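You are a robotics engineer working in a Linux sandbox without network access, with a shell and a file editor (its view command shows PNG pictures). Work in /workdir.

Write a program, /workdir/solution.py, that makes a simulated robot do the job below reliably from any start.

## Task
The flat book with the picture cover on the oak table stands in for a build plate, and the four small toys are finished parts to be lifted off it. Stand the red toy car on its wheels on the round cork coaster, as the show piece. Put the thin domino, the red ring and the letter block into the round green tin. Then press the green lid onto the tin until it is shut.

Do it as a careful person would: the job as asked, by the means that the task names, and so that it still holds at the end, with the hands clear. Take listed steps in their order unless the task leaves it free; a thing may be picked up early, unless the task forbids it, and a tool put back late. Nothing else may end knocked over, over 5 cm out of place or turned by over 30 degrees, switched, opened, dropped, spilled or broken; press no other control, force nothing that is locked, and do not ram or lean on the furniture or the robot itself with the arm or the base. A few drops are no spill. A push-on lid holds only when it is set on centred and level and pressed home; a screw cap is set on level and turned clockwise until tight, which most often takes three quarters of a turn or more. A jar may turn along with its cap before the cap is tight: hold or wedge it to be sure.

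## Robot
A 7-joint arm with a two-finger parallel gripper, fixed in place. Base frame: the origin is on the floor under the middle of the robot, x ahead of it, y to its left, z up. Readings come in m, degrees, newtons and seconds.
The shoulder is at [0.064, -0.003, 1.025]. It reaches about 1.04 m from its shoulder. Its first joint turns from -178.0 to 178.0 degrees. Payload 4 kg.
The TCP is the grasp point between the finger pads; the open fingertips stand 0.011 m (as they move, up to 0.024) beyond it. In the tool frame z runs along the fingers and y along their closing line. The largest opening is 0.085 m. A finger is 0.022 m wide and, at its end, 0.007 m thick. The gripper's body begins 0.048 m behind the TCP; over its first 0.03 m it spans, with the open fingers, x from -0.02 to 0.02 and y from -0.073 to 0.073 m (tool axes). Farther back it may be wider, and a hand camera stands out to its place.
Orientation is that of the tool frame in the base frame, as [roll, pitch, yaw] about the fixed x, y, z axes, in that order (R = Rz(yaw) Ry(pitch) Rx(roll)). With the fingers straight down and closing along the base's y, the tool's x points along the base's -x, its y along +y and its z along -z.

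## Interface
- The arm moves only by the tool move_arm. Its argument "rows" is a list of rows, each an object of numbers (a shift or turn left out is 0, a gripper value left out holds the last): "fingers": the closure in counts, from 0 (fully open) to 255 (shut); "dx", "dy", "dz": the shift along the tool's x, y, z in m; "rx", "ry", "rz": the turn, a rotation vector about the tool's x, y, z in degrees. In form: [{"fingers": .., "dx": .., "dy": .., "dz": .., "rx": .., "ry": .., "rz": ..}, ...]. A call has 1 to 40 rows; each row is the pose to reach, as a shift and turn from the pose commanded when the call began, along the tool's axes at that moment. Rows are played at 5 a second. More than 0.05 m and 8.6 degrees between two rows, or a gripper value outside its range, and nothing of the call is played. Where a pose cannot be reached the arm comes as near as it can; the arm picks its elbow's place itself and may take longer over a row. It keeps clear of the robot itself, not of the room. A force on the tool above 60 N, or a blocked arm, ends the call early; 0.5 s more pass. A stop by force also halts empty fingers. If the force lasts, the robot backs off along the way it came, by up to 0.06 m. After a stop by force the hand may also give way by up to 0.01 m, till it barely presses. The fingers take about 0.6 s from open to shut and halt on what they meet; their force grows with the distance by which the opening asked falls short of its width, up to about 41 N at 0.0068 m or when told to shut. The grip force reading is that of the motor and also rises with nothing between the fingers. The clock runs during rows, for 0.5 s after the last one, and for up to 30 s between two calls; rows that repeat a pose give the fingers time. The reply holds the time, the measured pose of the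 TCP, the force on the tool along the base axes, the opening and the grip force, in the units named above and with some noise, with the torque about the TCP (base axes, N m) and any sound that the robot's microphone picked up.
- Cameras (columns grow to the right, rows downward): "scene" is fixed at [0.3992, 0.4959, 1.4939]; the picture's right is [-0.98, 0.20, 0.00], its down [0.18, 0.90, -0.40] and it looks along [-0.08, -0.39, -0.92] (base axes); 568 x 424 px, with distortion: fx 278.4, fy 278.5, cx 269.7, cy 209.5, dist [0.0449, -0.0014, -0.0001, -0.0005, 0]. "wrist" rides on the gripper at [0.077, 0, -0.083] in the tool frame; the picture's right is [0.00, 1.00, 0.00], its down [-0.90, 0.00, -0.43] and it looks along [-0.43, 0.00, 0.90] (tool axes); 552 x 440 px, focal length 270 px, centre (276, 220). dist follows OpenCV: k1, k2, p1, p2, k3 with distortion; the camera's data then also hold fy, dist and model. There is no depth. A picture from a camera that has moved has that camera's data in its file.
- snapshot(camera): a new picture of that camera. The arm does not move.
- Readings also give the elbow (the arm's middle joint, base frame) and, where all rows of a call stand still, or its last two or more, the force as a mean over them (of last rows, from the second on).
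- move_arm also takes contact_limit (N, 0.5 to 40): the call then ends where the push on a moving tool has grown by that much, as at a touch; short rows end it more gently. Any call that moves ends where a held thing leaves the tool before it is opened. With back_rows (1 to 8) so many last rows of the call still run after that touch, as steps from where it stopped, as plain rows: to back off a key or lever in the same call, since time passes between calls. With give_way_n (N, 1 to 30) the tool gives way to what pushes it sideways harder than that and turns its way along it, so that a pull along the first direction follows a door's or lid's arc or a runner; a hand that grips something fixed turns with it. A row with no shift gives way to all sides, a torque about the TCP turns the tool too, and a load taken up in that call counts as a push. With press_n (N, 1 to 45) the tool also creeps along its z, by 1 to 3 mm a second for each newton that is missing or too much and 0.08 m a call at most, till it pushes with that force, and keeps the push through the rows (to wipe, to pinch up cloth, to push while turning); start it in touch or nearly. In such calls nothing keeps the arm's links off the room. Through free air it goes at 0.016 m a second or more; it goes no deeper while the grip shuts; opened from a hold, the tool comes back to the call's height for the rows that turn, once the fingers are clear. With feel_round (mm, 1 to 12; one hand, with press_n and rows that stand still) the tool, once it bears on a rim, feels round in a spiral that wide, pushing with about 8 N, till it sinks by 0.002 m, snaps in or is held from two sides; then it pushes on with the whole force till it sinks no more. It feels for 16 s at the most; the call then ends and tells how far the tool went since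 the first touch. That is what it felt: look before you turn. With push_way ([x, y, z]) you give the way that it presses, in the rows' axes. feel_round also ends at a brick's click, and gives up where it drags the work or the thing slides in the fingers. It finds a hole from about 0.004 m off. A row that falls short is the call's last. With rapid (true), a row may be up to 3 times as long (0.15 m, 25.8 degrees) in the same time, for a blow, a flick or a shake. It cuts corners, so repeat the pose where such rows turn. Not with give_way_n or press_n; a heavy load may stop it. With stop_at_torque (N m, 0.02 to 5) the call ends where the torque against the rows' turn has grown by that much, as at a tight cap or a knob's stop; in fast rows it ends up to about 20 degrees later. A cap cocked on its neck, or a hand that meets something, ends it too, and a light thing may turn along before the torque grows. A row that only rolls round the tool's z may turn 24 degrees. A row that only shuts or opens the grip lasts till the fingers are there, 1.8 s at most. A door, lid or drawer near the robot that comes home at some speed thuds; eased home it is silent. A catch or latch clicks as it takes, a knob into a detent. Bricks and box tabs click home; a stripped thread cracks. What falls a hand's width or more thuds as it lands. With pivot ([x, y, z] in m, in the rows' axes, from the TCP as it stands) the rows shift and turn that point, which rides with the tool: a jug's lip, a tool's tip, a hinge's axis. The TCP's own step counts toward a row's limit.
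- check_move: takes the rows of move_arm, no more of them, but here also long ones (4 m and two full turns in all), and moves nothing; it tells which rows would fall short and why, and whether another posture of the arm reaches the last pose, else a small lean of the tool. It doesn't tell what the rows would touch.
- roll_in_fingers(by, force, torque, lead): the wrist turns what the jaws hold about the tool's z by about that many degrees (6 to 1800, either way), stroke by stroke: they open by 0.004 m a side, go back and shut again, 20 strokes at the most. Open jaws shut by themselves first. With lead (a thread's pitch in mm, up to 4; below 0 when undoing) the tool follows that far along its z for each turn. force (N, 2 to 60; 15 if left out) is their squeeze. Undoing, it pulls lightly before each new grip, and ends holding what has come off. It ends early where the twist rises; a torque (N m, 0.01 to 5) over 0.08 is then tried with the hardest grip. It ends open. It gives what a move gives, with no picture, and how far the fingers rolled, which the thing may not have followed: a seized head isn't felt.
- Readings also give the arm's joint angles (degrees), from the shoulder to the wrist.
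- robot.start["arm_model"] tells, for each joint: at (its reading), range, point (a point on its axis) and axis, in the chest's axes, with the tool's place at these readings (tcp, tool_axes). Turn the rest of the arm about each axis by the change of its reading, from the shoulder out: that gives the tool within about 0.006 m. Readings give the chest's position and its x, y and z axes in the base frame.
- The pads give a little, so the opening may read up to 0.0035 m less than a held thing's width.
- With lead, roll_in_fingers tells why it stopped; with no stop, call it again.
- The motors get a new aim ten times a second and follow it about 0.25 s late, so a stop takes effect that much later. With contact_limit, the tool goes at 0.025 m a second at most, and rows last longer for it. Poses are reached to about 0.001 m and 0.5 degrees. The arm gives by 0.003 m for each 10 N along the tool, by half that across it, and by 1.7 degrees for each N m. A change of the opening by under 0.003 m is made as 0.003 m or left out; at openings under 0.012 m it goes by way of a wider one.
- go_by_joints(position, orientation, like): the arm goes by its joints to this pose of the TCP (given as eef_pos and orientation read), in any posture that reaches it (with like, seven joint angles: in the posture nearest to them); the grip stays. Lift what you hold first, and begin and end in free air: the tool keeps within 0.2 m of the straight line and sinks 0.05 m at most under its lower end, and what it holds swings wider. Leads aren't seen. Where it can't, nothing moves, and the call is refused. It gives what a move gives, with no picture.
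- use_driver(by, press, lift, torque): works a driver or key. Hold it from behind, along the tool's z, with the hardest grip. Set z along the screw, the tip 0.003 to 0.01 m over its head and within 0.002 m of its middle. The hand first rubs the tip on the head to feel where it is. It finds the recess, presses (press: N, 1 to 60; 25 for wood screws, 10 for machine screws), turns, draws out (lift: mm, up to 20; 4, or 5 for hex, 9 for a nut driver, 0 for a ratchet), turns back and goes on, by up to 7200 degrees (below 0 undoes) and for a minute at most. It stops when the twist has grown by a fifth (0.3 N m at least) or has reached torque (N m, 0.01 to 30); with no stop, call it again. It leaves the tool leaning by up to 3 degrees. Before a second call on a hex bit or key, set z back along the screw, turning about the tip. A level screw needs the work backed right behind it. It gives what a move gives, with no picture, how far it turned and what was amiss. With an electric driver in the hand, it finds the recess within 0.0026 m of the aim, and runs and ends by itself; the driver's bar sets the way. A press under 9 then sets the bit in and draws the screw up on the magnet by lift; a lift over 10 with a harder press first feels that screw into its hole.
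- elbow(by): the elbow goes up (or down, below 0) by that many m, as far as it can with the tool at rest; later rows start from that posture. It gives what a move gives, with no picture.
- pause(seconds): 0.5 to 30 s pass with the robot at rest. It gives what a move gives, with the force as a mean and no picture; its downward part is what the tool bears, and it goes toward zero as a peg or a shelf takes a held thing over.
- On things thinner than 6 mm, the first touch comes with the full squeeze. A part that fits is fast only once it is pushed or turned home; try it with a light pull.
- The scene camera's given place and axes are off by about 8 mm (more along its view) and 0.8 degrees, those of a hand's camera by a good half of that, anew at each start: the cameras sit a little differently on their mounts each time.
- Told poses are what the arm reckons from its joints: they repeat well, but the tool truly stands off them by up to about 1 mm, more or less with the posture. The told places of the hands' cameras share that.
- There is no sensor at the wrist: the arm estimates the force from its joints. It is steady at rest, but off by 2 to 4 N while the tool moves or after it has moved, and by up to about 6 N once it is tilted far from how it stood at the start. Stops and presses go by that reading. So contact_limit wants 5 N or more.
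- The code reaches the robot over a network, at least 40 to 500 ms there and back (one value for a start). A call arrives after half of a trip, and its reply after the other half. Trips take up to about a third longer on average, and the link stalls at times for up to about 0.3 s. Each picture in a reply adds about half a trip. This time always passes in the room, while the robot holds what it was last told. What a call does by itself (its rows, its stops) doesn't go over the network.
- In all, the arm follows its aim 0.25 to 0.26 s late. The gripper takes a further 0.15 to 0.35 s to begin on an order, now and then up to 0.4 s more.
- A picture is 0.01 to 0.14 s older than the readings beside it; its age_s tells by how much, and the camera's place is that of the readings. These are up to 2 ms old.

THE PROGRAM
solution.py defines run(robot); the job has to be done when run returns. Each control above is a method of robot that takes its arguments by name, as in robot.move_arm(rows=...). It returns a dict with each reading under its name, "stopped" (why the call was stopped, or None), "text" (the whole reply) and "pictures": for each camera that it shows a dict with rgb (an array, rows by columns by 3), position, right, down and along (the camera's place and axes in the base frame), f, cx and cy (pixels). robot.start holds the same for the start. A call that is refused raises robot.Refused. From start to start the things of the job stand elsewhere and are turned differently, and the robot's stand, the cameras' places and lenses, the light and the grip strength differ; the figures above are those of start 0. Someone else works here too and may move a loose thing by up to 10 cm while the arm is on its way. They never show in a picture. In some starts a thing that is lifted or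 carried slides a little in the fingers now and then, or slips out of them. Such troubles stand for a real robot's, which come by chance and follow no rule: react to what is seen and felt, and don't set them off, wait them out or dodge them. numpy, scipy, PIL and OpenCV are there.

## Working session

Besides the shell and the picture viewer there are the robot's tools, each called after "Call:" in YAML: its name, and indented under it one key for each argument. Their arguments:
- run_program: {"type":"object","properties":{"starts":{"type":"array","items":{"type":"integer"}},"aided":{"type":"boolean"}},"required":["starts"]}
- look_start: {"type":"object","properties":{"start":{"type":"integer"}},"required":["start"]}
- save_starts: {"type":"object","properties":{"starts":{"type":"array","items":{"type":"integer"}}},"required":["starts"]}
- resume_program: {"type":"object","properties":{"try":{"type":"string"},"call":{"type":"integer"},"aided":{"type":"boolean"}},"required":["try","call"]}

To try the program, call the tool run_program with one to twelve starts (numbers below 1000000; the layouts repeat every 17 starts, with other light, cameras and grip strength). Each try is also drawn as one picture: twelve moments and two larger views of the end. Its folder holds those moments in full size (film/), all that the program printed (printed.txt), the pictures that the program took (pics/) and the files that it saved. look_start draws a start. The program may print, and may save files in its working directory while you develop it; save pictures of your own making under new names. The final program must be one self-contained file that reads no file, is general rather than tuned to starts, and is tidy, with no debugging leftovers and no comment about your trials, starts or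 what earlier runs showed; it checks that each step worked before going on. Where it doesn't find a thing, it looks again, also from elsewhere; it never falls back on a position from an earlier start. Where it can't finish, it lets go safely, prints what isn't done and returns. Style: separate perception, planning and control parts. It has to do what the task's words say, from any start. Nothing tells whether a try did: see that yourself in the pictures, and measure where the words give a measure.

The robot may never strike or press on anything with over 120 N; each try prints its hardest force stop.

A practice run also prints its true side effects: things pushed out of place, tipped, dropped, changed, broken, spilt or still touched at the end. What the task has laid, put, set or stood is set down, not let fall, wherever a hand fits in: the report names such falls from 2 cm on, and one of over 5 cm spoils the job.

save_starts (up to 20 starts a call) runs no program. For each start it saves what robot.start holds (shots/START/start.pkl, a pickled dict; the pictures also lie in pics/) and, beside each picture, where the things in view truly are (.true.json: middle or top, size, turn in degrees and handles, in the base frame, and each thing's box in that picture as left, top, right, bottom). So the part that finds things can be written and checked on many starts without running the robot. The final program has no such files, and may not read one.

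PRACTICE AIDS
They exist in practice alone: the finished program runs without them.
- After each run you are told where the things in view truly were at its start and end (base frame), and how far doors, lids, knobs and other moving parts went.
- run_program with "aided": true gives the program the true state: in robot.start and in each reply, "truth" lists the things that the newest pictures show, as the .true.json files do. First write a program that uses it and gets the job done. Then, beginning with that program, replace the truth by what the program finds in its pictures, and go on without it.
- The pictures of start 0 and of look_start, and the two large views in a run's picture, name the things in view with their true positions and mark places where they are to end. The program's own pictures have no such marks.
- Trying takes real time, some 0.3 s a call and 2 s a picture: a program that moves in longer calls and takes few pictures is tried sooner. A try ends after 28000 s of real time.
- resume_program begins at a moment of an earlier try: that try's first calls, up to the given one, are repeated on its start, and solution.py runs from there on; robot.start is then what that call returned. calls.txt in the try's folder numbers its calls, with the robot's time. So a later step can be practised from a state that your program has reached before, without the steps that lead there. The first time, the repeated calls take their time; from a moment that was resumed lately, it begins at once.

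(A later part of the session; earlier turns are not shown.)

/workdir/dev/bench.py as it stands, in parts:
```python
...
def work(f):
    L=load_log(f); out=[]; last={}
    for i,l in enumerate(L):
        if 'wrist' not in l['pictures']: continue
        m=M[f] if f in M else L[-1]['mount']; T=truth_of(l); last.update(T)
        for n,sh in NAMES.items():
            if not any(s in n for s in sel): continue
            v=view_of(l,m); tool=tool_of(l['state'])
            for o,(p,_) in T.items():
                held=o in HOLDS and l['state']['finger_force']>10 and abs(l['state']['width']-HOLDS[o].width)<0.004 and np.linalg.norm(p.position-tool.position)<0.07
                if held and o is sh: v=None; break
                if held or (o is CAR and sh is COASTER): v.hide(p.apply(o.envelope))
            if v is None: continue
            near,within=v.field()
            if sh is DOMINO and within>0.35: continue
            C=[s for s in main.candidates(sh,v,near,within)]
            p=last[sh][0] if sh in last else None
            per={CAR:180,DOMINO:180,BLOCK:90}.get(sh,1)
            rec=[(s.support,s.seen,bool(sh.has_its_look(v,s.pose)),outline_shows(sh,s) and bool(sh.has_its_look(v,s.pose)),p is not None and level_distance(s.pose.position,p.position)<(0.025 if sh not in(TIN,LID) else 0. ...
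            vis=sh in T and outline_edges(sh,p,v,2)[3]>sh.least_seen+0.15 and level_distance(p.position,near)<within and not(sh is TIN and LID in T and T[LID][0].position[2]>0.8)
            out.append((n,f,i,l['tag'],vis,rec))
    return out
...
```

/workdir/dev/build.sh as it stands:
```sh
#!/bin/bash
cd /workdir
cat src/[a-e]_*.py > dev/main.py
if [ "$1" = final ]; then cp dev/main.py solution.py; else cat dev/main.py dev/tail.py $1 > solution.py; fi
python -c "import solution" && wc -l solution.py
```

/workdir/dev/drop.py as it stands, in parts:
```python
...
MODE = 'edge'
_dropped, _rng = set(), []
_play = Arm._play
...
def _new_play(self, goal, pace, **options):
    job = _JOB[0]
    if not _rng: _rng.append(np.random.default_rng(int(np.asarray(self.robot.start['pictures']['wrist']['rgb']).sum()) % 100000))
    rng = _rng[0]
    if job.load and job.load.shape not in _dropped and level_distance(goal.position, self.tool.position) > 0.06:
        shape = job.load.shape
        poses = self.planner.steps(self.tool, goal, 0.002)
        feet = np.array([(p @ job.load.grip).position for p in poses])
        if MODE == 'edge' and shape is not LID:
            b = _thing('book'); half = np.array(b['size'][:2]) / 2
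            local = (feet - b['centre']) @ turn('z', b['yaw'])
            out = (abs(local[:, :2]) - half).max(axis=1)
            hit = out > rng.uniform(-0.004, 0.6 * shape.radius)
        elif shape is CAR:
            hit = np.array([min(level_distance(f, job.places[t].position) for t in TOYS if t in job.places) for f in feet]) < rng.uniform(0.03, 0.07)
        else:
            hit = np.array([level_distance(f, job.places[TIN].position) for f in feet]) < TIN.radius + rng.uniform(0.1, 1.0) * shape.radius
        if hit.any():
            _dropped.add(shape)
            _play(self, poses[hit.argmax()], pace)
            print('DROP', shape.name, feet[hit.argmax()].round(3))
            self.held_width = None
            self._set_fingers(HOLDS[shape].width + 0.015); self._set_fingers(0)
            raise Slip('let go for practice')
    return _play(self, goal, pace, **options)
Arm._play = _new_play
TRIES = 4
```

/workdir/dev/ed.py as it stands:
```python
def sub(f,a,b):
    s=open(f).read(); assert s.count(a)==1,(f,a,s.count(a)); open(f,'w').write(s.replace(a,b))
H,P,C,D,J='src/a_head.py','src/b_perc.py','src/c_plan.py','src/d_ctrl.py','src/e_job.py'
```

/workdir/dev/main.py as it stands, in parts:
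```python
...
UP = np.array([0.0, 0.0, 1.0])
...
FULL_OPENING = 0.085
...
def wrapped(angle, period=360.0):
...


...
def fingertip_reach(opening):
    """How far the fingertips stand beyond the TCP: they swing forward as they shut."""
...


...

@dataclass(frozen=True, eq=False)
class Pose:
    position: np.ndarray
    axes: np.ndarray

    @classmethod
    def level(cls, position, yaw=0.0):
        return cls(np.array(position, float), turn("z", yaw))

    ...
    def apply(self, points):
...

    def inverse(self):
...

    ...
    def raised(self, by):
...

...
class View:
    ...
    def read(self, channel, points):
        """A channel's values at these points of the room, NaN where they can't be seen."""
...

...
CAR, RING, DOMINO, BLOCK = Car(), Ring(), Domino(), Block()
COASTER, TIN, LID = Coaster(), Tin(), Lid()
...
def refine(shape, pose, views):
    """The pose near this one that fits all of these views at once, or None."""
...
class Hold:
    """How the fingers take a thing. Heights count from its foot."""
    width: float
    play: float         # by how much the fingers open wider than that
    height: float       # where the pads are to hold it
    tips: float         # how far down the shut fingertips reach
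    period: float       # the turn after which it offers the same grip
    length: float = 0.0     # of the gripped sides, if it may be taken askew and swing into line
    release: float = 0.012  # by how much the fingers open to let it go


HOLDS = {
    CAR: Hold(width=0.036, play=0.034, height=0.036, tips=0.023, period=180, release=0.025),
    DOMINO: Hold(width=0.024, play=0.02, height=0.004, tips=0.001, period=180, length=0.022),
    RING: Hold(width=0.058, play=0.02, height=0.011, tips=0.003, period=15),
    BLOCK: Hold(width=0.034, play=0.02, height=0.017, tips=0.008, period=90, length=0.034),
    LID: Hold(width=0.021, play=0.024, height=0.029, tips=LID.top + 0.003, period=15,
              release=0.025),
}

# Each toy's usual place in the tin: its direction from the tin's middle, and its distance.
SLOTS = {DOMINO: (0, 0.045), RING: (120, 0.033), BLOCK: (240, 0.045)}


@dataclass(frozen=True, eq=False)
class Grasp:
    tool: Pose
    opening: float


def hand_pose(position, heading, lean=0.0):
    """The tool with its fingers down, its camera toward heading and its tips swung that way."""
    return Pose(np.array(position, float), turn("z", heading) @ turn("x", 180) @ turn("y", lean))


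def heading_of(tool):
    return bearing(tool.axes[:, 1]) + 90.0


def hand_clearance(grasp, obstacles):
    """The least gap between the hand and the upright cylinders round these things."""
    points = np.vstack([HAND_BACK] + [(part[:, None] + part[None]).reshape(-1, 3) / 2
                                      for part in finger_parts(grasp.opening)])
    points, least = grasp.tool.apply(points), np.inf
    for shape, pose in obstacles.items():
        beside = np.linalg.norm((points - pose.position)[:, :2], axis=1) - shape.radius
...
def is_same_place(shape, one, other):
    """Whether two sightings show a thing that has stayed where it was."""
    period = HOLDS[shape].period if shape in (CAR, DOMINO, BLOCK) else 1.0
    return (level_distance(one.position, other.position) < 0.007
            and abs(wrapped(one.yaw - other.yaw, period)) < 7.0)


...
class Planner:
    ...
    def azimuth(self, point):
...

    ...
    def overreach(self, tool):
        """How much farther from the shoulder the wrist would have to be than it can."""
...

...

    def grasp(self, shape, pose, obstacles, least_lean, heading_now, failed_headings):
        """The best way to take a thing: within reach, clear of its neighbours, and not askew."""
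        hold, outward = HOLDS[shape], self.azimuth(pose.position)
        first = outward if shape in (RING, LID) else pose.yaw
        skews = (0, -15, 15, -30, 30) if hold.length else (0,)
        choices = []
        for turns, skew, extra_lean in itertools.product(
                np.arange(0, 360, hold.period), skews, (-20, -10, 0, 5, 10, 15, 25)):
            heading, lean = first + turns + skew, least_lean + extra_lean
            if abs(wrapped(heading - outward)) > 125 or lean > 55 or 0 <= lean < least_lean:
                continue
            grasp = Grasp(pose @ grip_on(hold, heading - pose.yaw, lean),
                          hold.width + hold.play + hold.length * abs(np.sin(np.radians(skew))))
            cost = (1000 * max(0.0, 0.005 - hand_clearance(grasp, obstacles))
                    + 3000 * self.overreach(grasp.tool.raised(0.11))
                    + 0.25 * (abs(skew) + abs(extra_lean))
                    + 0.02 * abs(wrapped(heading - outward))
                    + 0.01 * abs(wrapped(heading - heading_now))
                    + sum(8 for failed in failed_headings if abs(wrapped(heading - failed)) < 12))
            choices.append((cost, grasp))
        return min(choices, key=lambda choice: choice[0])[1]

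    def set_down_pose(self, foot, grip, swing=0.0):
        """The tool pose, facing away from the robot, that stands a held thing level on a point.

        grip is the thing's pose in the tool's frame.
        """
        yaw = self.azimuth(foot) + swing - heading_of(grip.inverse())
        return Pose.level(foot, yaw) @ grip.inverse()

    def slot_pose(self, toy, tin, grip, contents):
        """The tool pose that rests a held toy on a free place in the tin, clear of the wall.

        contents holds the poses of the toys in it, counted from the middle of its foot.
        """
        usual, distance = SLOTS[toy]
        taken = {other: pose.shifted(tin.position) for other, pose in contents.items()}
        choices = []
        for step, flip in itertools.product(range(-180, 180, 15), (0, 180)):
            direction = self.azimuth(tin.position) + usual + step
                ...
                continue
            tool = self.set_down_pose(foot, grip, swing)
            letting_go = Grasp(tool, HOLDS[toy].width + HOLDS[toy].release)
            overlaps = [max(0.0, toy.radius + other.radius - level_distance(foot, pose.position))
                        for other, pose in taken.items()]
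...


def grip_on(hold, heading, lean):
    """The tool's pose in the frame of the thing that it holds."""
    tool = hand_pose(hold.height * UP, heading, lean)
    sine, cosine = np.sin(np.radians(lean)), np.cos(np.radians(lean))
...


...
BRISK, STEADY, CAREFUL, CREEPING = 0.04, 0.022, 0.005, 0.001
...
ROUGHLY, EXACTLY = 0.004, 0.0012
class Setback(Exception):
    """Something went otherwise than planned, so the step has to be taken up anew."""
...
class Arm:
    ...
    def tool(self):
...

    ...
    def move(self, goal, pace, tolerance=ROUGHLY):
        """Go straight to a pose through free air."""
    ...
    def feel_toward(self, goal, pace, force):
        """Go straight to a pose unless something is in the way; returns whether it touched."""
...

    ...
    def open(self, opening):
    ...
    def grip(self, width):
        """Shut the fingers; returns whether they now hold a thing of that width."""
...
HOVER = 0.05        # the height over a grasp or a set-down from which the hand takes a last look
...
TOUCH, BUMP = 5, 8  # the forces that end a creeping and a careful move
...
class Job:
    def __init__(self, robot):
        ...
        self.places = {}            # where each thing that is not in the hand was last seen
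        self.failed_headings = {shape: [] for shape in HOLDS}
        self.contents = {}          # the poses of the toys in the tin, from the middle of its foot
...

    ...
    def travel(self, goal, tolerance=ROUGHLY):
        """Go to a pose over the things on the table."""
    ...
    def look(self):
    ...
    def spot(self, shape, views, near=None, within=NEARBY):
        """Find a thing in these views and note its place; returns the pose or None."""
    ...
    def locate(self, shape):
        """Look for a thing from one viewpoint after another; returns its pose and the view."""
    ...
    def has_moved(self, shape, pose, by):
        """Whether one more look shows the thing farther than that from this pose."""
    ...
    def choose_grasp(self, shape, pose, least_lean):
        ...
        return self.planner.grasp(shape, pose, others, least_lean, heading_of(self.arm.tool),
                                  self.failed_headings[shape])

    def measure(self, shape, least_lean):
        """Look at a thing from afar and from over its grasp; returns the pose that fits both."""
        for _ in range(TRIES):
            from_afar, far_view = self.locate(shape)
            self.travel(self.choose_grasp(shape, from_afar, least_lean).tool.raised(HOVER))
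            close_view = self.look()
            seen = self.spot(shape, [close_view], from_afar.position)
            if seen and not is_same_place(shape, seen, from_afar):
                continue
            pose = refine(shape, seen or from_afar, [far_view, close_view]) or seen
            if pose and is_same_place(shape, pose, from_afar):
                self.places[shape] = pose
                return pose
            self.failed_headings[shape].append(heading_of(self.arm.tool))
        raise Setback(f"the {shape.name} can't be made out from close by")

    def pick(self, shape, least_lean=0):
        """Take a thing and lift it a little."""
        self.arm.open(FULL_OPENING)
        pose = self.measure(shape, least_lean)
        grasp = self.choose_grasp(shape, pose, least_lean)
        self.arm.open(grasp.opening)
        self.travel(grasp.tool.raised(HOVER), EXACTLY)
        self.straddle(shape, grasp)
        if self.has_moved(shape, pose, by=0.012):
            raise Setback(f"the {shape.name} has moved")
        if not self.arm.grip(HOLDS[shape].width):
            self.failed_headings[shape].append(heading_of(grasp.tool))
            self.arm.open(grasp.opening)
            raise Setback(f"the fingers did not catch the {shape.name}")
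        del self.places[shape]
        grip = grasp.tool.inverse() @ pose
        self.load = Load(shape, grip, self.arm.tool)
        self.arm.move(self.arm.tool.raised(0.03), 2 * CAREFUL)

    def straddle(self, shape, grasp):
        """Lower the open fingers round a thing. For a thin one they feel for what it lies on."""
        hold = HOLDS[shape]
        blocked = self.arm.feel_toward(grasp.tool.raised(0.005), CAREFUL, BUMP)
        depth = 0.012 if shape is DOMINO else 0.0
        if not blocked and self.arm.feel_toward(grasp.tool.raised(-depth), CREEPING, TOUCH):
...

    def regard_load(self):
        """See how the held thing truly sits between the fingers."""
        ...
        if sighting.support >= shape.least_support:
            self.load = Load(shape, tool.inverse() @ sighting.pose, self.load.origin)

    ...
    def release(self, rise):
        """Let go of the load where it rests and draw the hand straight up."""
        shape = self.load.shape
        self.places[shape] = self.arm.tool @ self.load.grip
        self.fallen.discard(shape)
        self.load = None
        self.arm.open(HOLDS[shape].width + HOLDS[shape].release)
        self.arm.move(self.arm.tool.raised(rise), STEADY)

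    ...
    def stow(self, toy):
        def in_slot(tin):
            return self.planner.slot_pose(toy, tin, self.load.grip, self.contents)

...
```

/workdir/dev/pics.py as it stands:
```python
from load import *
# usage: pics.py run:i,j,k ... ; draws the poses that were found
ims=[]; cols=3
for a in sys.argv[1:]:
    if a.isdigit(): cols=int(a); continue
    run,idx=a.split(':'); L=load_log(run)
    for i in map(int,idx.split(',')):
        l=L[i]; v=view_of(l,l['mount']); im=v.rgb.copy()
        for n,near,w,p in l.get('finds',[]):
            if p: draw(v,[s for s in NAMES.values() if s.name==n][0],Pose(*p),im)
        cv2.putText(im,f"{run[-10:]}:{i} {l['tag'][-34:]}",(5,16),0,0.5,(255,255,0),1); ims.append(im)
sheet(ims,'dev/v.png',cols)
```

View /workdir/dev/v.png

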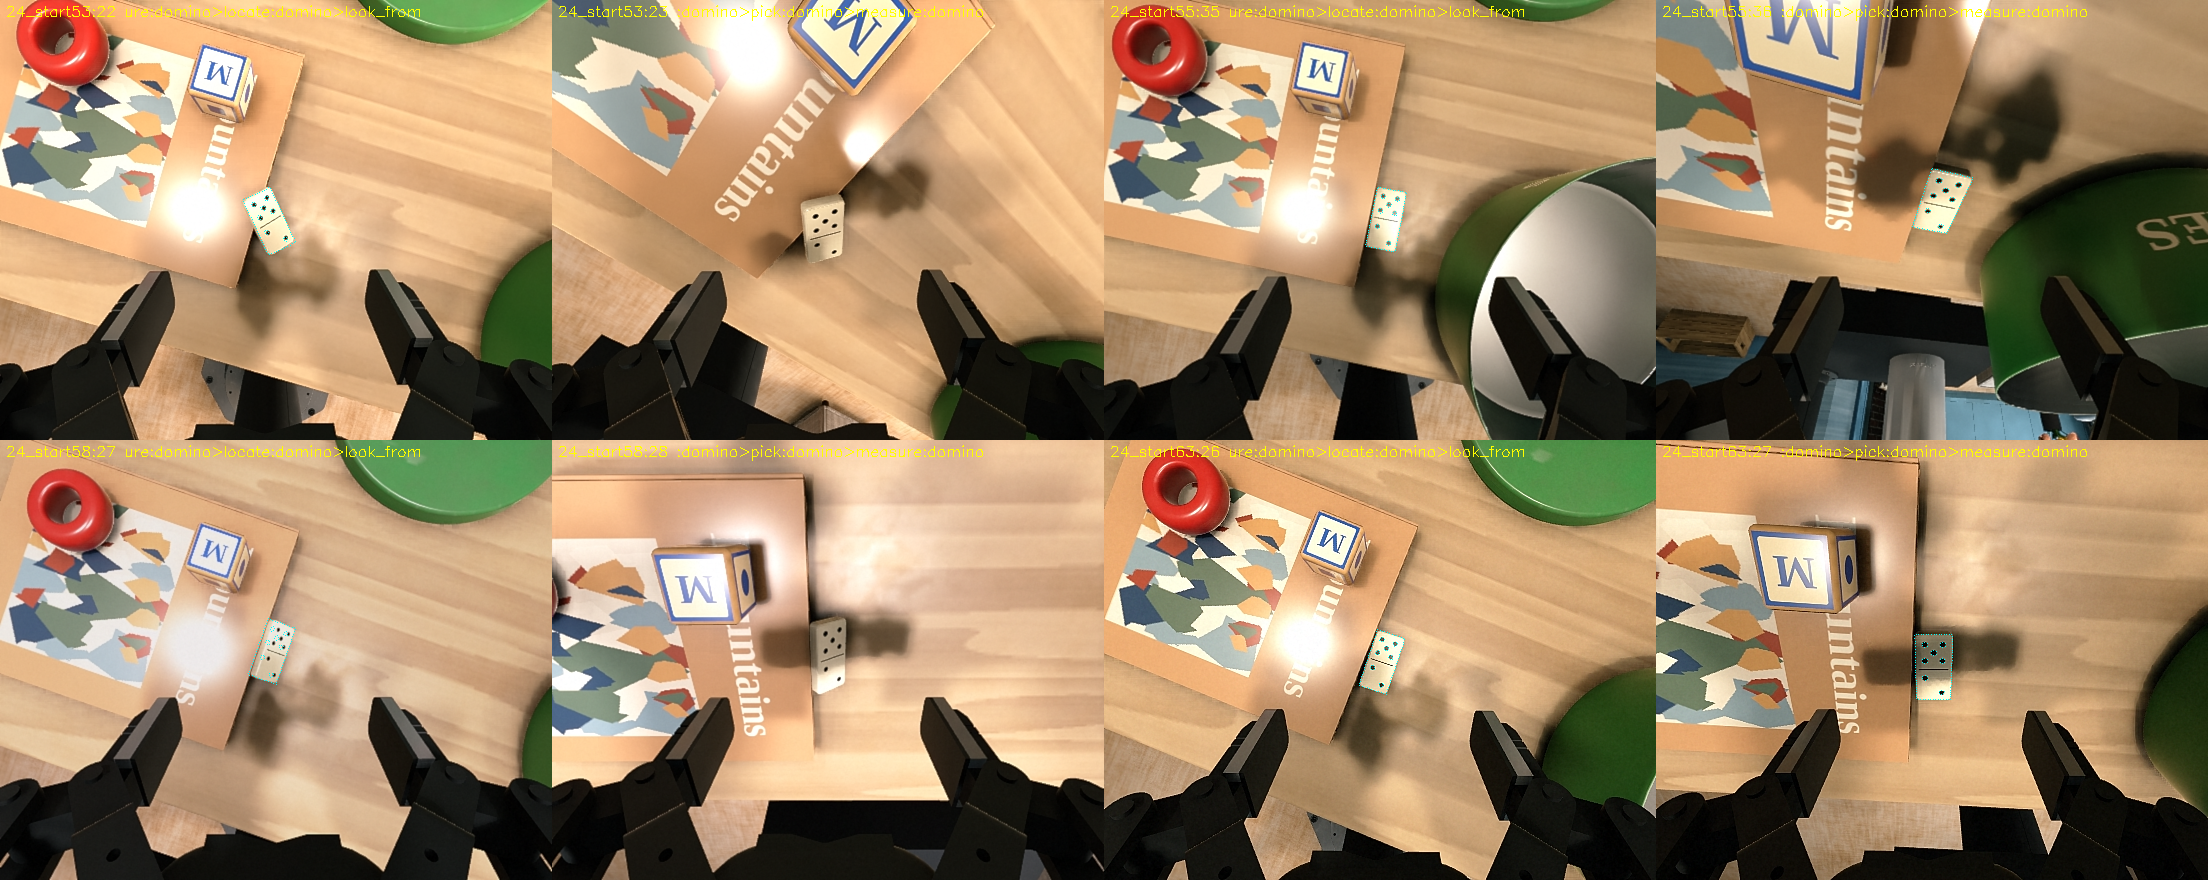

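```bash
cd /workdir && python - <<'E'
import sys; sys.path.insert(0,'dev')
from ed import *
s=open(C).read()
a=s.index("    length: float = 0.0"); b=s.index("# Each toy's usual place")
s=s[:a]+'''    length: float = 0.0     # of the gripped sides, if it may be taken askew and swing into line
    release: float = 0.012  # by how much the fingers open to let it go
    yaw: float = 0.0        # of the hand from the thing's length
    aside: float = 0.0      # how far to the thing's left the fingers take it


# The usual hold of each thing comes first.
HOLDS = {
    CAR: [Hold(width=0.036, play=0.034, height=0.036, tips=0.023, period=180, release=0.025)],
    DOMINO: [Hold(width=0.024, play=0.02, height=0.004, tips=0.001, period=180, length=0.022),
             *(Hold(width=0.047, play=0.02, height=0.004, tips=0.001, period=180, length=0.017,
                    yaw=90, aside=aside) for aside in (-0.006, 0.006))],
    RING: [Hold(width=0.058, play=0.02, height=0.011, tips=0.003, period=15)],
    BLOCK: [Hold(width=0.034, play=0.02, height=0.017, tips=0.008, period=90, length=0.034)],
    LID: [Hold(width=0.021, play=0.024, height=0.029, tips=LID.top + 0.003, period=15,
               release=0.025)],
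}

'''+s[b:]
open(C,'w').write(s)
sub(C,'''class Grasp:
    tool: Pose
    opening: float
''','''class Grasp:
    hold: Hold
    tool: Pose
    opening: float

    def likeness(self, other):
        """1 where two grasps put the fingers in the same places, and less the more they differ."""
        mine, theirs = (grasp.tool.apply([(0, side * grasp.opening / 2, 0) for side in (-1, 1)])
                        for grasp in (self, other))
        gap = min(max(map(level_distance, mine, fingers)) for fingers in (theirs, theirs[::-1]))
        return 1 / (1 + gap / 0.02)


@dataclass(frozen=True, eq=False)
class Load:
    shape: Shape
    hold: Hold
    grip: Pose      # the thing's pose in the tool's frame
    origin: Pose    # the tool's pose when it took the thing
''')
sub(J,'''@dataclass(frozen=True, eq=False)
class Load:
    shape: Shape
    grip: Pose      # the thing's pose in the tool's frame
    origin: Pose    # the tool's pose when it took the thing


''','')
sub(C,"period = HOLDS[shape].period if","period = HOLDS[shape][0].period if")
s=open(C).read()
a=s.index("    def grasp(self"); b=s.index("    def set_down_pose")
s=s[:a]+'''    def grasp(self, shape, pose, obstacles, least_lean, heading_now, failures):
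        """The best way to take a thing: in reach, clear of others, and unlike those that failed."""
        outward = self.azimuth(pose.position)
        choices = []
        for hold in HOLDS[shape]:
            first = outward if shape in (RING, LID) else pose.yaw + hold.yaw
            skews = (0, -15, 15, -30, 30) if hold.length else (0,)
            for turns, skew, extra_lean in itertools.product(
                    np.arange(0, 360, hold.period), skews, (-20, -10, 0, 5, 10, 15, 25)):
                heading, lean = first + turns + skew, least_lean + extra_lean
                if abs(wrapped(heading - outward)) > 125 or lean > 55 or 0 <= lean < least_lean:
                    continue
                opening = hold.width + hold.play + hold.length * abs(np.sin(np.radians(skew)))
                grasp = Grasp(hold, pose @ grip_on(hold, heading - pose.yaw, lean), opening)
                cost = (1000 * max(0.0, 0.005 - hand_clearance(grasp, obstacles))
                        + 3000 * self.overreach(grasp.tool.raised(0.11))
                        + 16 * sum(grasp.likeness(failure) for failure in failures)
                        + 4 * (hold is not HOLDS[shape][0])
                        + 0.25 * (abs(skew) + abs(extra_lean))
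                        + 0.02 * abs(wrapped(heading - outward))
                        + 0.01 * abs(wrapped(heading - heading_now)))
                choices.append((cost, grasp))
        return min(choices, key=lambda choice: choice[0])[1]

'''+s[b:]
open(C,'w').write(s)
sub(C,"def slot_pose(self, toy, tin, grip, contents):","def slot_pose(self, load, tin, contents):")
sub(C,"        usual, distance = SLOTS[toy]\n","        toy, hold = load.shape, load.hold\n        usual, distance = SLOTS[toy]\n")
sub(C,"""            tool = self.set_down_pose(foot, grip, swing)
            letting_go = Grasp(tool, HOLDS[toy].width + HOLDS[toy].release)
""","""            tool = self.set_down_pose(foot, load.grip, swing)
            letting_go = Grasp(hold, tool, hold.width + hold.release)
""")
sub(C,"tool = hand_pose(hold.height * UP, heading, lean)","tool = hand_pose((0.0, hold.aside, hold.height), heading, lean)")
sub(J,"self.failed_headings = {shape: [] for shape in HOLDS}","self.failed_grasps = {shape: [] for shape in HOLDS}")
sub(J,"                                  self.failed_headings[shape])","                                  self.failed_grasps[shape])")
s=open(J).read()
a=s.index("    def measure(self"); b=s.index("    def regard_load")
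s=s[:a]+'''    def measure(self, shape, least_lean):
        """Look at a thing from afar and from over its grasp; returns the pose that fits both.

        Where it can't be made out from close by, as when it lies aslant, one more look from
        afar has to do.
        """
        for _ in range(3):
            from_afar, far_view = self.locate(shape)
            grasp = self.choose_grasp(shape, from_afar, least_lean)
            self.travel(grasp.tool.raised(HOVER))
            close_view = self.look()
            seen = self.spot(shape, [close_view], from_afar.position)
            if seen and not is_same_place(shape, seen, from_afar):
                continue
            pose = refine(shape, seen or from_afar, [far_view, close_view]) or seen
            if pose and is_same_place(shape, pose, from_afar):
                self.places[shape] = pose
                return pose
        return self.locate(shape)[0]

    def pick(self, shape, least_lean=0):
        """Take a thing and lift it a little."""
        self.arm.open(FULL_OPENING)
        pose = self.measure(shape, least_lean)
        grasp = self.choose_grasp(shape, pose, least_lean)
        self.arm.open(grasp.opening)
        self.travel(grasp.tool.raised(HOVER), EXACTLY)
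        if not self.straddle(grasp, feel_for_ground=shape is DOMINO):
            self.failed_grasps[shape].append(grasp)
            raise Setback(f"something is in the way of the fingers at the {shape.name}")
        if self.has_moved(shape, pose, by=0.012):
            raise Setback(f"the {shape.name} has moved")
        if not self.arm.grip(grasp.hold.width):
            self.failed_grasps[shape].append(grasp)
            self.arm.open(grasp.opening)
            raise Setback(f"the fingers did not catch the {shape.name}")
        del self.places[shape]
        self.load = Load(shape, grasp.hold, grasp.tool.inverse() @ pose, self.arm.tool)
        self.arm.move(self.arm.tool.raised(0.03), 2 * CAREFUL)

    def straddle(self, grasp, feel_for_ground):
        """Lower the open fingers round a thing; returns whether they came down far enough."""
        if self.arm.feel_toward(grasp.tool.raised(0.005), CAREFUL, BUMP):
            return False
        lowest = grasp.tool.raised(-0.012 if feel_for_ground else 0.0)
        if self.arm.feel_toward(lowest, CREEPING, TOUCH):
            forward_swing = fingertip_reach(grasp.hold.width) - fingertip_reach(grasp.opening)
            rise = self.arm.tool.position[2] + forward_swing + 0.001 - grasp.tool.position[2]
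            if rise > 0.006:
                return False
            self.arm.move(grasp.tool.raised(rise), CAREFUL, EXACTLY)
        return True

'''+s[b:]
open(J,'w').write(s)
sub(J,"self.load = Load(shape, tool.inverse() @ sighting.pose, self.load.origin)","self.load = replace(self.load, grip=tool.inverse() @ sighting.pose)")
sub(J,"""        shape = self.load.shape
        self.places[shape] = self.arm.tool""","""        shape, hold = self.load.shape, self.load.hold
        self.places[shape] = self.arm.tool""")
sub(J,"self.arm.open(HOLDS[shape].width + HOLDS[shape].release)","self.arm.open(hold.width + hold.release)")
sub(J,"self.planner.slot_pose(toy, tin, self.load.grip, self.contents)","self.planner.slot_pose(self.load, tin, self.contents)")
sub('dev/drop.py',"HOLDS[shape].width + 0.015","job.load.hold.width + 0.015")
sub('dev/drop.py',"_dropped, _rng = set(), []","_dropped, _rng = {CAR}, []")
sub('dev/drop.py',"TRIES = 4","")
sub('dev/bench.py',"HOLDS[o].width","HOLDS[o][0].width")
E
grep -n 'failed_headings\|HOLDS\[' src/*.py; dev/build.sh dev/drop.py; grep -n 'DROP\|domino' runs/024_start63/calls.txt | head; sed -n 95,125p runs/024_start63/calls.txt | cut -c1-150; cat dev/mkhook.py
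```

```text
src/c_plan.py:105:    period = HOLDS[shape][0].period if shape in (CAR, DOMINO, BLOCK) else 1.0
src/c_plan.py:236:        for hold in HOLDS[shape]:
src/c_plan.py:249:                        + 4 * (hold is not HOLDS[shape][0])
1566 solution.py
95 168.9 s move_arm
96 171.8 s move_arm
97 173.3 s move_arm
98 174.8 s move_arm
99 175.9 s move_arm
100 177.8 s move_arm
101 180.1 s move_arm
102 180.3 s snapshot
103 183.5 s move_arm
104 183.7 s snapshot
105 186.2 s move_arm
106 187.3 s move_arm
107 187.5 s snapshot
108 190.2 s move_arm
109 191.3 s move_arm
110 191.5 s snapshot
111 193.6 s move_arm
112 194.7 s move_arm
113 197.5 s move_arm
114 199.4 s move_arm
115 200.9 s move_arm
116 203.0 s move_arm
117 203.2 s snapshot
118 205.1 s move_arm
119 207.4 s move_arm
120 207.6 s snapshot
121 210.1 s move_arm
122 211.2 s move_arm
123 211.4 s snapshot
124 213.8 s move_arm
125 214.9 s move_arm
from load import *
# usage: mkhook.py run pic body.py ; writes dev/hook.py, which restores the job's state as at that picture and runs body(job)
L=load_log(sys.argv[1]); i=int(sys.argv[2]); T={}
for l in L[:i+1]:
    for n,near,w,p in l.get('finds',[]):
        if p: T[n]=(p[0].tolist(),p[1].tolist())
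open('dev/hook.py','w').write(f'''
def _run(robot):
    job = Job(robot); job.mount_error = np.array({L[i]['mount'].tolist()}); job.is_calibrated = True
    job.places = {{s: Pose(np.array(p[0]), np.array(p[1])) for s in _NAMES for n, p in {T}.items() if n == s.name}}
    body(job)
'''+open(sys.argv[3]).read())
```

```bash
cd /workdir && python - <<'E'
import sys; sys.path.insert(0,'dev')
from ed import *
sub(J,"""                return pose
        return self.locate(shape)[0]
""","""                return pose
            self.failed_grasps[shape].append(grasp)
        return self.locate(shape)[0]
""")
sub('dev/drop.py',"rng.uniform(-0.004, 0.6 * shape.radius)","rng.uniform(0.2, 0.6) * shape.radius")
E
dev/build.sh dev/drop.py
```

```text
1567 solution.py
```

Call:
run_program:
  starts: [53,55,58,63]
  aided: true

```text
start 53: the program ran to its end; ended at 1167 s after 578 calls; force stops 0; side effects: block was dropped, not set down; letter block was let fall 8 cm into its place; picture: runs/025_start53/film.png
truly, at the start (base frame, m): toy car middle [0.48, 0.225, 0.811], turned 90.0 degrees; coaster middle [0.526, 0.604, 0.763], turned -99.0 degrees; red ring middle [0.575, 0.31, 0.786], turned 90.0 degrees; games tin middle [0.47, -0.155, 0.802], turned -29.0 degrees; letter block middle [0.575, 0.19, 0.792], turned 90.0 degrees; domino middle [0.48, 0.335, 0.779], turned 90.0 degrees; rear axle of the toy car middle [0.48, 0.189, 0.791], turned to -0.0 degrees (shut 0.0, open 360.0); front axle of the toy car middle [0.48, 0.261, 0.791], turned to -0.0 degrees (shut 0.0, open 360.0); book middle [0.53, 0.26, 0.767], turned 90.0 degrees; teaspoon middle [0.74, -0.14, 0.767], turned 170.0 degrees; lid middle [0.77, 0.06, 0.777],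 turned 90.0 degrees
truly, at the end (base frame, m): toy car middle [0.526, 0.603, 0.802], turned 75.0 degrees; coaster middle [0.526, 0.604, 0.763], turned -99.0 degrees; red ring middle [0.466, -0.122, 0.775], turned -45.0 degrees; games tin middle [0.47, -0.155, 0.802], turned -29.0 degrees; letter block middle [0.648, 0.029, 0.777], turned 148.0 degrees; domino middle [0.513, -0.171, 0.768], turned -111.0 degrees; book middle [0.53, 0.26, 0.767], turned 90.0 degrees; lid middle [0.77, 0.06, 0.777], turned 90.0 degrees
truly, parts that move: rear axle of the toy car turns from 0 (shut) to 360 (open) degrees: -0 at the start, -0 to 0.8 on the way, 0.2 at the end; front axle of the toy car turns from 0 (shut) to 360 (open) degrees: -0 at the start, -0.8 to 1.2 on the way, -0.8 at the end; remote power key slides from 0 (shut) to 2 (open) mm: -0 at the start, -0 to -0 on the way, -0 at the end; remote louder key slides from 0 (shut) to 2 (open) mm: -0 at the start, -0 to -0 on the way, -0 at the end; remote channel key slides from 0 (shut) to 2 (open) mm: -0 at the start, -0 to -0 on the way, -0 at the end; right table drawer slides from 0 (shut) to 330 (open) mm: 0 at the start, 0 to 0 on the way, 0 at the end; left table drawer slides from 0 (shut) to 330 (open) mm: 0 at the start, 0 to 0 on the way, 0 at the end; remote quieter key slides from 0 (shut) to 2 (open) mm: -0 at the start, -0 to -0 on the way, -0 at the end
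DROP domino [0.493 0.135 0.866]
Setback: let go for practice.
Setback: something is in the way of the fingers at the domino.
Setback: something is in the way of the fingers at the domino.
DROP red ring [0.531 0.136 0.867]
Setback: let go for practice.
DROP letter block [0.553 0.128 0.864]
Setback: let go for practice.
Setback: the letter block is nowhere to be seen.
Setback: the letter block is nowhere to be seen.
Setback: the letter block is nowhere to be seen.
Setback: the letter block is nowhere to be seen.
Setback: the letter block is nowhere to be seen.
Setback: the letter block is nowhere to be seen.
Setback: the letter block is nowhere to be seen.
Setback: the letter block is nowhere to be seen.
Setback: the letter block is nowhere to be seen.
Setback: the letter block is nowhere to be seen.
Setback: the letter block is nowhere to be seen.
Not done: putting the letter block into the tin; shutting the tin.
The letter block slipped from the fingers and lies where it fell.

start 55: the program ran to its end; ended at 930 s after 568 calls; force stops 0; side effects: block was dropped, not set down; letter block was let fall 10 cm into its place; picture: runs/025_start55/film.png
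truly, at the start (base frame, m): toy car middle [0.43, 0.175, 0.811], turned 90.0 degrees; coaster middle [0.369, 0.448, 0.763], turned -171.0 degrees; red ring middle [0.525, 0.26, 0.786], turned 90.0 degrees; games tin middle [0.407, -0.068, 0.802], turned 105.0 degrees; letter block middle [0.525, 0.14, 0.792], turned 90.0 degrees; domino middle [0.43, 0.285, 0.779], turned 90.0 degrees; rear axle of the toy car middle [0.43, 0.139, 0.791], turned to -0.0 degrees (shut 0.0, open 360.0)
truly, at the end (base frame, m): toy car middle [0.369, 0.451, 0.802], turned 100.0 degrees; coaster middle [0.369, 0.448, 0.763], turned -171.0 degrees; red ring middle [0.407, -0.038, 0.775], turned -158.0 degrees; games tin middle [0.407, -0.068, 0.802], turned 105.0 degrees; letter block middle [0.509, 0.019, 0.777], turned -111.0 degrees; domino middle [0.452, -0.077, 0.768], turned -101.0 degrees; book middle [0.48, 0.21, 0.767], turned 90.0 degrees; lid middle [0.72, 0.01, 0.777], turned 90.0 degrees
truly, parts that move: rear axle of the toy car turns from 0 (shut) to 360 (open) degrees: -0 at the start, -0 to 9.1 on the way, 9.1 at the end; front axle of the toy car turns from 0 (shut) to 360 (open) degrees: -0 at the start, -0 to 13.3 on the way, 13.3 at the end; remote power key slides from 0 (shut) to 2 (open) mm: -0 at the start, -0 to -0 on the way, -0 at the end; remote louder key slides from 0 (shut) to 2 (open) mm: -0 at the start, -0 to -0 on the way, -0 at the end; right table drawer slides from 0 (shut) to 330 (open) mm: 0 at the start, 0 to 0 on the way, 0 at the end; left table drawer slides from 0 (shut) to 330 (open) mm: 0 at the start, 0 to 0 on the way, 0 at the end; remote quieter key slides from 0 (shut) to 2 (open) mm: -0 at the start, -0 to -0 on the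 way, -0 at the end; remote channel key slides from 0 (shut) to 2 (open) mm: -0 at the start, -0 to -0 on the way, -0 at the end
DROP domino [0.442 0.086 0.867]
Setback: let go for practice.
DROP red ring [0.446 0.078 0.868]
Setback: let go for practice.
DROP letter block [0.488 0.079 0.865]
Setback: let go for practice.
Setback: the letter block is nowhere to be seen.
Setback: the letter block is nowhere to be seen.
Setback: the letter block is nowhere to be seen.
Setback: the letter block is nowhere to be seen.
Setback: the letter block is nowhere to be seen.
Setback: the letter block is nowhere to be seen.
Setback: the letter block is nowhere to be seen.
Setback: the letter block is nowhere to be seen.
Setback: the letter block is nowhere to be seen.
Setback: the letter block is nowhere to be seen.
Setback: the letter block is nowhere to be seen.
Not done: putting the letter block into the tin; shutting the tin.
The letter block slipped from the fingers and lies where it fell.

start 58: the program ran to its end; ended at 984 s after 504 calls; force stops 0; side effects: block was dropped, not set down; letter block was let fall 10 cm into its place; picture: runs/025_start58/film.png
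truly, at the start (base frame, m): toy car middle [0.38, 0.225, 0.811], turned 90.0 degrees; coaster middle [0.328, 0.5, 0.763], turned -119.0 degrees; red ring middle [0.475, 0.31, 0.786], turned 90.0 degrees; games tin middle [0.438, -0.19, 0.802], turned -170.0 degrees; letter block middle [0.475, 0.19, 0.792], turned 90.0 degrees; domino middle [0.38, 0.335, 0.779], turned 90.0 degrees; rear axle of the toy car middle [0.38, 0.189, 0.791], turned to -0.0 degrees (shut 0.0, open 360.0); front axle of the toy car middle [0.38, 0.261, 0.791], turned to -0.0 degrees (shut 0.0, open 360.0); book middle [0.43, 0.26, 0.767], turned 90.0 degrees; lid middle [0.67, 0.06, 0.777], turned 90.0 degrees; teaspoon middle [0.64, -0.14, 0.767], turned 170.0 degrees
truly, at the end (base frame, m): toy car middle [0.328, 0.499, 0.802], turned 107.0 degrees; coaster middle [0.328, 0.5, 0.763], turned -119.0 degrees; red ring middle [0.436, -0.157, 0.775], turned -52.0 degrees; games tin middle [0.438, -0.19, 0.802], turned -170.0 degrees; letter block middle [0.495, 0.05, 0.777], turned -51.0 degrees; domino middle [0.478, -0.211, 0.768], turned -27.0 degrees; lid middle [0.67, 0.06, 0.777], turned 90.0 degrees; book middle [0.43, 0.26, 0.767], turned 90.0 degrees; teaspoon middle [0.64, -0.14, 0.767], turned 170.0 degrees
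truly, parts that move: rear axle of the toy car turns from 0 (shut) to 360 (open) degrees: -0 at the start, -11.3 to -0 on the way, -11.3 at the end; front axle of the toy car turns from 0 (shut) to 360 (open) degrees: -0 at the start, -5.7 to 0.4 on the way, -5.7 at the end; remote power key slides from 0 (shut) to 2 (open) mm: -0 at the start, -0 to -0 on the way, -0 at the end; remote louder key slides from 0 (shut) to 2 (open) mm: -0 at the start, -0 to -0 on the way, -0 at the end; remote channel key slides from 0 (shut) to 2 (open) mm: -0 at the start, -0 to -0 on the way, -0 at the end; remote quieter key slides from 0 (shut) to 2 (open) mm: -0 at the start, -0 to -0 on the way, -0 at the end; remote mute key slides from 0 (shut) to 2 (open) mm: -0 at the start, -0 to -0 on the way, -0 at the end; right table drawer slides from 0 (shut) to 330 (open) mm: 0 at the start, 0 to 0 on the way, 0 at the end
DROP domino [0.418 0.126 0.866]
Setback: let go for practice.
Setback: the thing slipped out of the fingers.
DROP letter block [0.463 0.13  0.865]
Setback: let go for practice.
Setback: the letter block is nowhere to be seen.
Setback: the letter block is nowhere to be seen.
Setback: the letter block is nowhere to be seen.
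Setback: the letter block is nowhere to be seen.
Setback: the letter block is nowhere to be seen.
Setback: the letter block is nowhere to be seen.
Setback: the letter block is nowhere to be seen.
Setback: the letter block is nowhere to be seen.
Setback: the letter block is nowhere to be seen.
Setback: the letter block is nowhere to be seen.
Not done: putting the letter block into the tin; shutting the tin.
The letter block slipped from the fingers and lies where it fell.

start 63: the program ran to its end; ended at 296 s after 166 calls; force stops 0; side effects: domino was dropped, not set down; domino was let fall 10 cm into its place; picture: runs/025_start63/film.png
truly, at the start (base frame, m): toy car middle [0.48, 0.275, 0.811], turned 90.0 degrees; coaster middle [0.433, 0.513, 0.763], turned -41.0 degrees; red ring middle [0.575, 0.36, 0.786], turned 90.0 degrees; games tin middle [0.505, -0.072, 0.802], turned -53.0 degrees; letter block middle [0.575, 0.24, 0.792], turned 90.0 degrees; domino middle [0.48, 0.385, 0.779], turned 90.0 degrees; mug middle [0.75, -0.21, 0.807], turned -120.0 degrees; teaspoon middle [0.74, -0.09, 0.767], turned 170.0 degrees; right table drawer middle [0.56, -0.05, 0.65], slid to 0.0 (shut 0.0, open 0.33)
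truly, at the end (base frame, m): toy car middle [0.435, 0.512, 0.802], turned 99.0 degrees; coaster middle [0.433, 0.513, 0.763], turned -41.0 degrees; red ring middle [0.575, 0.36, 0.786], turned 90.0 degrees; games tin middle [0.505, -0.072, 0.802], turned -53.0 degrees; letter block middle [0.575, 0.24, 0.792], turned 90.0 degrees; domino middle [0.51, 0.178, 0.773], turned 26.0 degrees; book middle [0.53, 0.31, 0.767], turned 90.0 degrees; lid middle [0.77, 0.11, 0.777], turned 90.0 degrees; teaspoon middle [0.74, -0.09, 0.767], turned 170.0 degrees
truly, parts that move: right table drawer slides from 0 (shut) to 330 (open) mm: 0 at the start, 0 to 0 on the way, 0 at the end; rear axle of the toy car turns from 0 (shut) to 360 (open) degrees: -0 at the start, -2.6 to 0.5 on the way, -2.6 at the end; front axle of the toy car turns from 0 (shut) to 360 (open) degrees: -0 at the start, -0 to 1.4 on the way, 1.4 at the end; remote power key slides from 0 (shut) to 2 (open) mm: -0 at the start, -0 to -0 on the way, -0 at the end; remote louder key slides from 0 (shut) to 2 (open) mm: -0 at the start, -0 to -0 on the way, -0 at the end; remote quieter key slides from 0 (shut) to 2 (open) mm: -0 at the start, -0 to -0 on the way, -0 at the end; remote channel key slides from 0 (shut) to 2 (open) mm: -0 at the start, -0 to -0 on the way, -0 at the end; remote mute key slides from 0 (shut) to 2 (open) mm: -0 at the start, -0 to -0 on the way, -0 at the end
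DROP domino [0.511 0.183 0.866]
Setback: let go for practice.
Setback: something is in the way of the fingers at the domino.
Setback: something is in the way of the fingers at the domino.
Setback: something is in the way of the fingers at the domino.
Setback: something is in the way of the fingers at the domino.
Setback: something is in the way of the fingers at the domino.
Not done: putting the domino into the tin; putting the red ring into the tin; putting the letter block into the tin; shutting the tin.
The domino slipped from the fingers and lies where it fell.
```

```bash
cd /workdir && for s in 53 55 58; do grep -A14 'DROP letter' runs/025_start$s/log.txt | grep 'PIC\|find' | head -4| cut -c1-150; done; grep -A200 'DROP domino' runs/025_start63/log.txt | grep 'straddle\|fit2\|PIC.*measure:domino$' | cut -c1-140 | head -30
```

```text
PIC 45 is_stowed:block>locate:block>look_from
   find letter block None TRUE [0.648, 0.029, 0.76] 148.0 180 (0.4s)
PIC 46 is_stowed:block>locate:block>look_from
   find letter block None TRUE [0.648, 0.029, 0.76] 148.0 180 (0.4s)
PIC 39 is_stowed:block>locate:block>look_from
   find letter block None TRUE [0.509, 0.019, 0.76] -111.0 180 (0.3s)
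PIC 40 is_stowed:block>locate:block>look_from
   find letter block None TRUE [0.509, 0.019, 0.76] -111.0 180 (0.4s)
PIC 37 is_stowed:block>locate:block>look_from
   find letter block [0.4912, 0.0664, 0.8033] yaw 38.6 tilt 0.0 err [-3.8, 16.4, 43.3] tyaw -51.0 ttilt 180 (0.3s)
   find tin None TRUE [0.438, -0.19, 0.76] -170.0 0 (0.2s)
PIC 38 is_stowed:block>locate:tin>look_from
PIC 18 stow:domino>pick:domino>measure:domino
   fit2 domino [0.5107, 0.1788, 0.7644] yaw 25.5 tilt 0.0  err [0.7, 0.8, -4.6] tyaw 26.0 ttilt 24
 136.4 stow:domino>pick:domino>straddle n10 contact_limit=8 p=[0.5112, 0.179, 0.7966] h=25.2 t=0.5 F=[-3.7, -2.0, 5.9] w=0.0445 
 138.1 stow:domino>pick:domino>straddle n21 contact_limit=5 p=[0.511, 0.1792, 0.7967] h=25.3 t=0.5 F=[-2.8, -1.1, 2.2] w=0.044 ["stopped in 
PIC 22 stow:domino>pick:domino>measure:domino
PIC 24 stow:domino>pick:domino>measure:domino
PIC 26 stow:domino>pick:domino>measure:domino
   fit2 domino [0.5111, 0.1779, 0.7649] yaw 30.0 tilt 0.0  err [1.1, -0.1, -4.1] tyaw 26.0 ttilt 24
 188.4 stow:domino>pick:domino>straddle n10 contact_limit=8 p=[0.5144, 0.1728, 0.7922] h=-59.7 t=0.2 F=[-1.4, -0.4, -0.3] w=0.0673 
 190.1 stow:domino>pick:domino>straddle n19 contact_limit=5 p=[0.5148, 0.1733, 0.7915] h=-59.6 t=0.6 F=[-3.1, -0.4, 0.5] w=0.0673 ["stopped 
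PIC 30 stow:domino>pick:domino>measure:domino
   fit2 domino [0.5112, 0.1777, 0.7649] yaw 29.3 tilt 0.0  err [1.2, -0.3, -4.1] tyaw 26.0 ttilt 24
 229.3 stow:domino>pick:domino>straddle n10 contact_limit=8 p=[0.5114, 0.1778, 0.7963] h=29.2 t=0.6 F=[-2.0, -0.3, 6.6] w=0.0447 
 231.0 stow:domino>pick:domino>straddle n20 contact_limit=5 p=[0.5111, 0.1775, 0.7965] h=29.3 t=0.6 F=[-0.6, -0.3, 4.4] w=0.0445 ["stopped i
PIC 34 stow:domino>pick:domino>measure:domino
   fit2 domino [0.5115, 0.1774, 0.7658] yaw 29.8 tilt 0.0  err [1.5, -0.6, -3.2] tyaw 26.0 ttilt 24
 256.6 stow:domino>pick:domino>straddle n10 contact_limit=8 p=[0.5081, 0.182, 0.7931] h=-60.1 t=0.1 F=[-1.4, -0.3, 1.8] w=0.0668 
 258.7 stow:domino>pick:domino>straddle n19 contact_limit=5 p=[0.5091, 0.1828, 0.7918] h=-60.1 t=0.4 F=[-1.8, -1.4, 0.6] w=0.0673 ["stopped 
PIC 38 stow:domino>pick:domino>measure:domino
   fit2 domino [0.5108, 0.1781, 0.762] yaw 25.2 tilt 0.0  err [0.8, 0.1, -7.0] tyaw 26.0 ttilt 24
 282.6 stow:domino>pick:domino>straddle n11 contact_limit=8 p=[0.5012, 0.173, 0.7994] h=25.4 t=24.6 F=[-2.6, 0.8, -0.7] w=0.044 ["stopped in
```

```bash
cd /workdir && python dev/pics.py 3 025_start53:45 025_start55:39 025_start58:37 025_start63:17,18,26
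```

```text
(no output)
```

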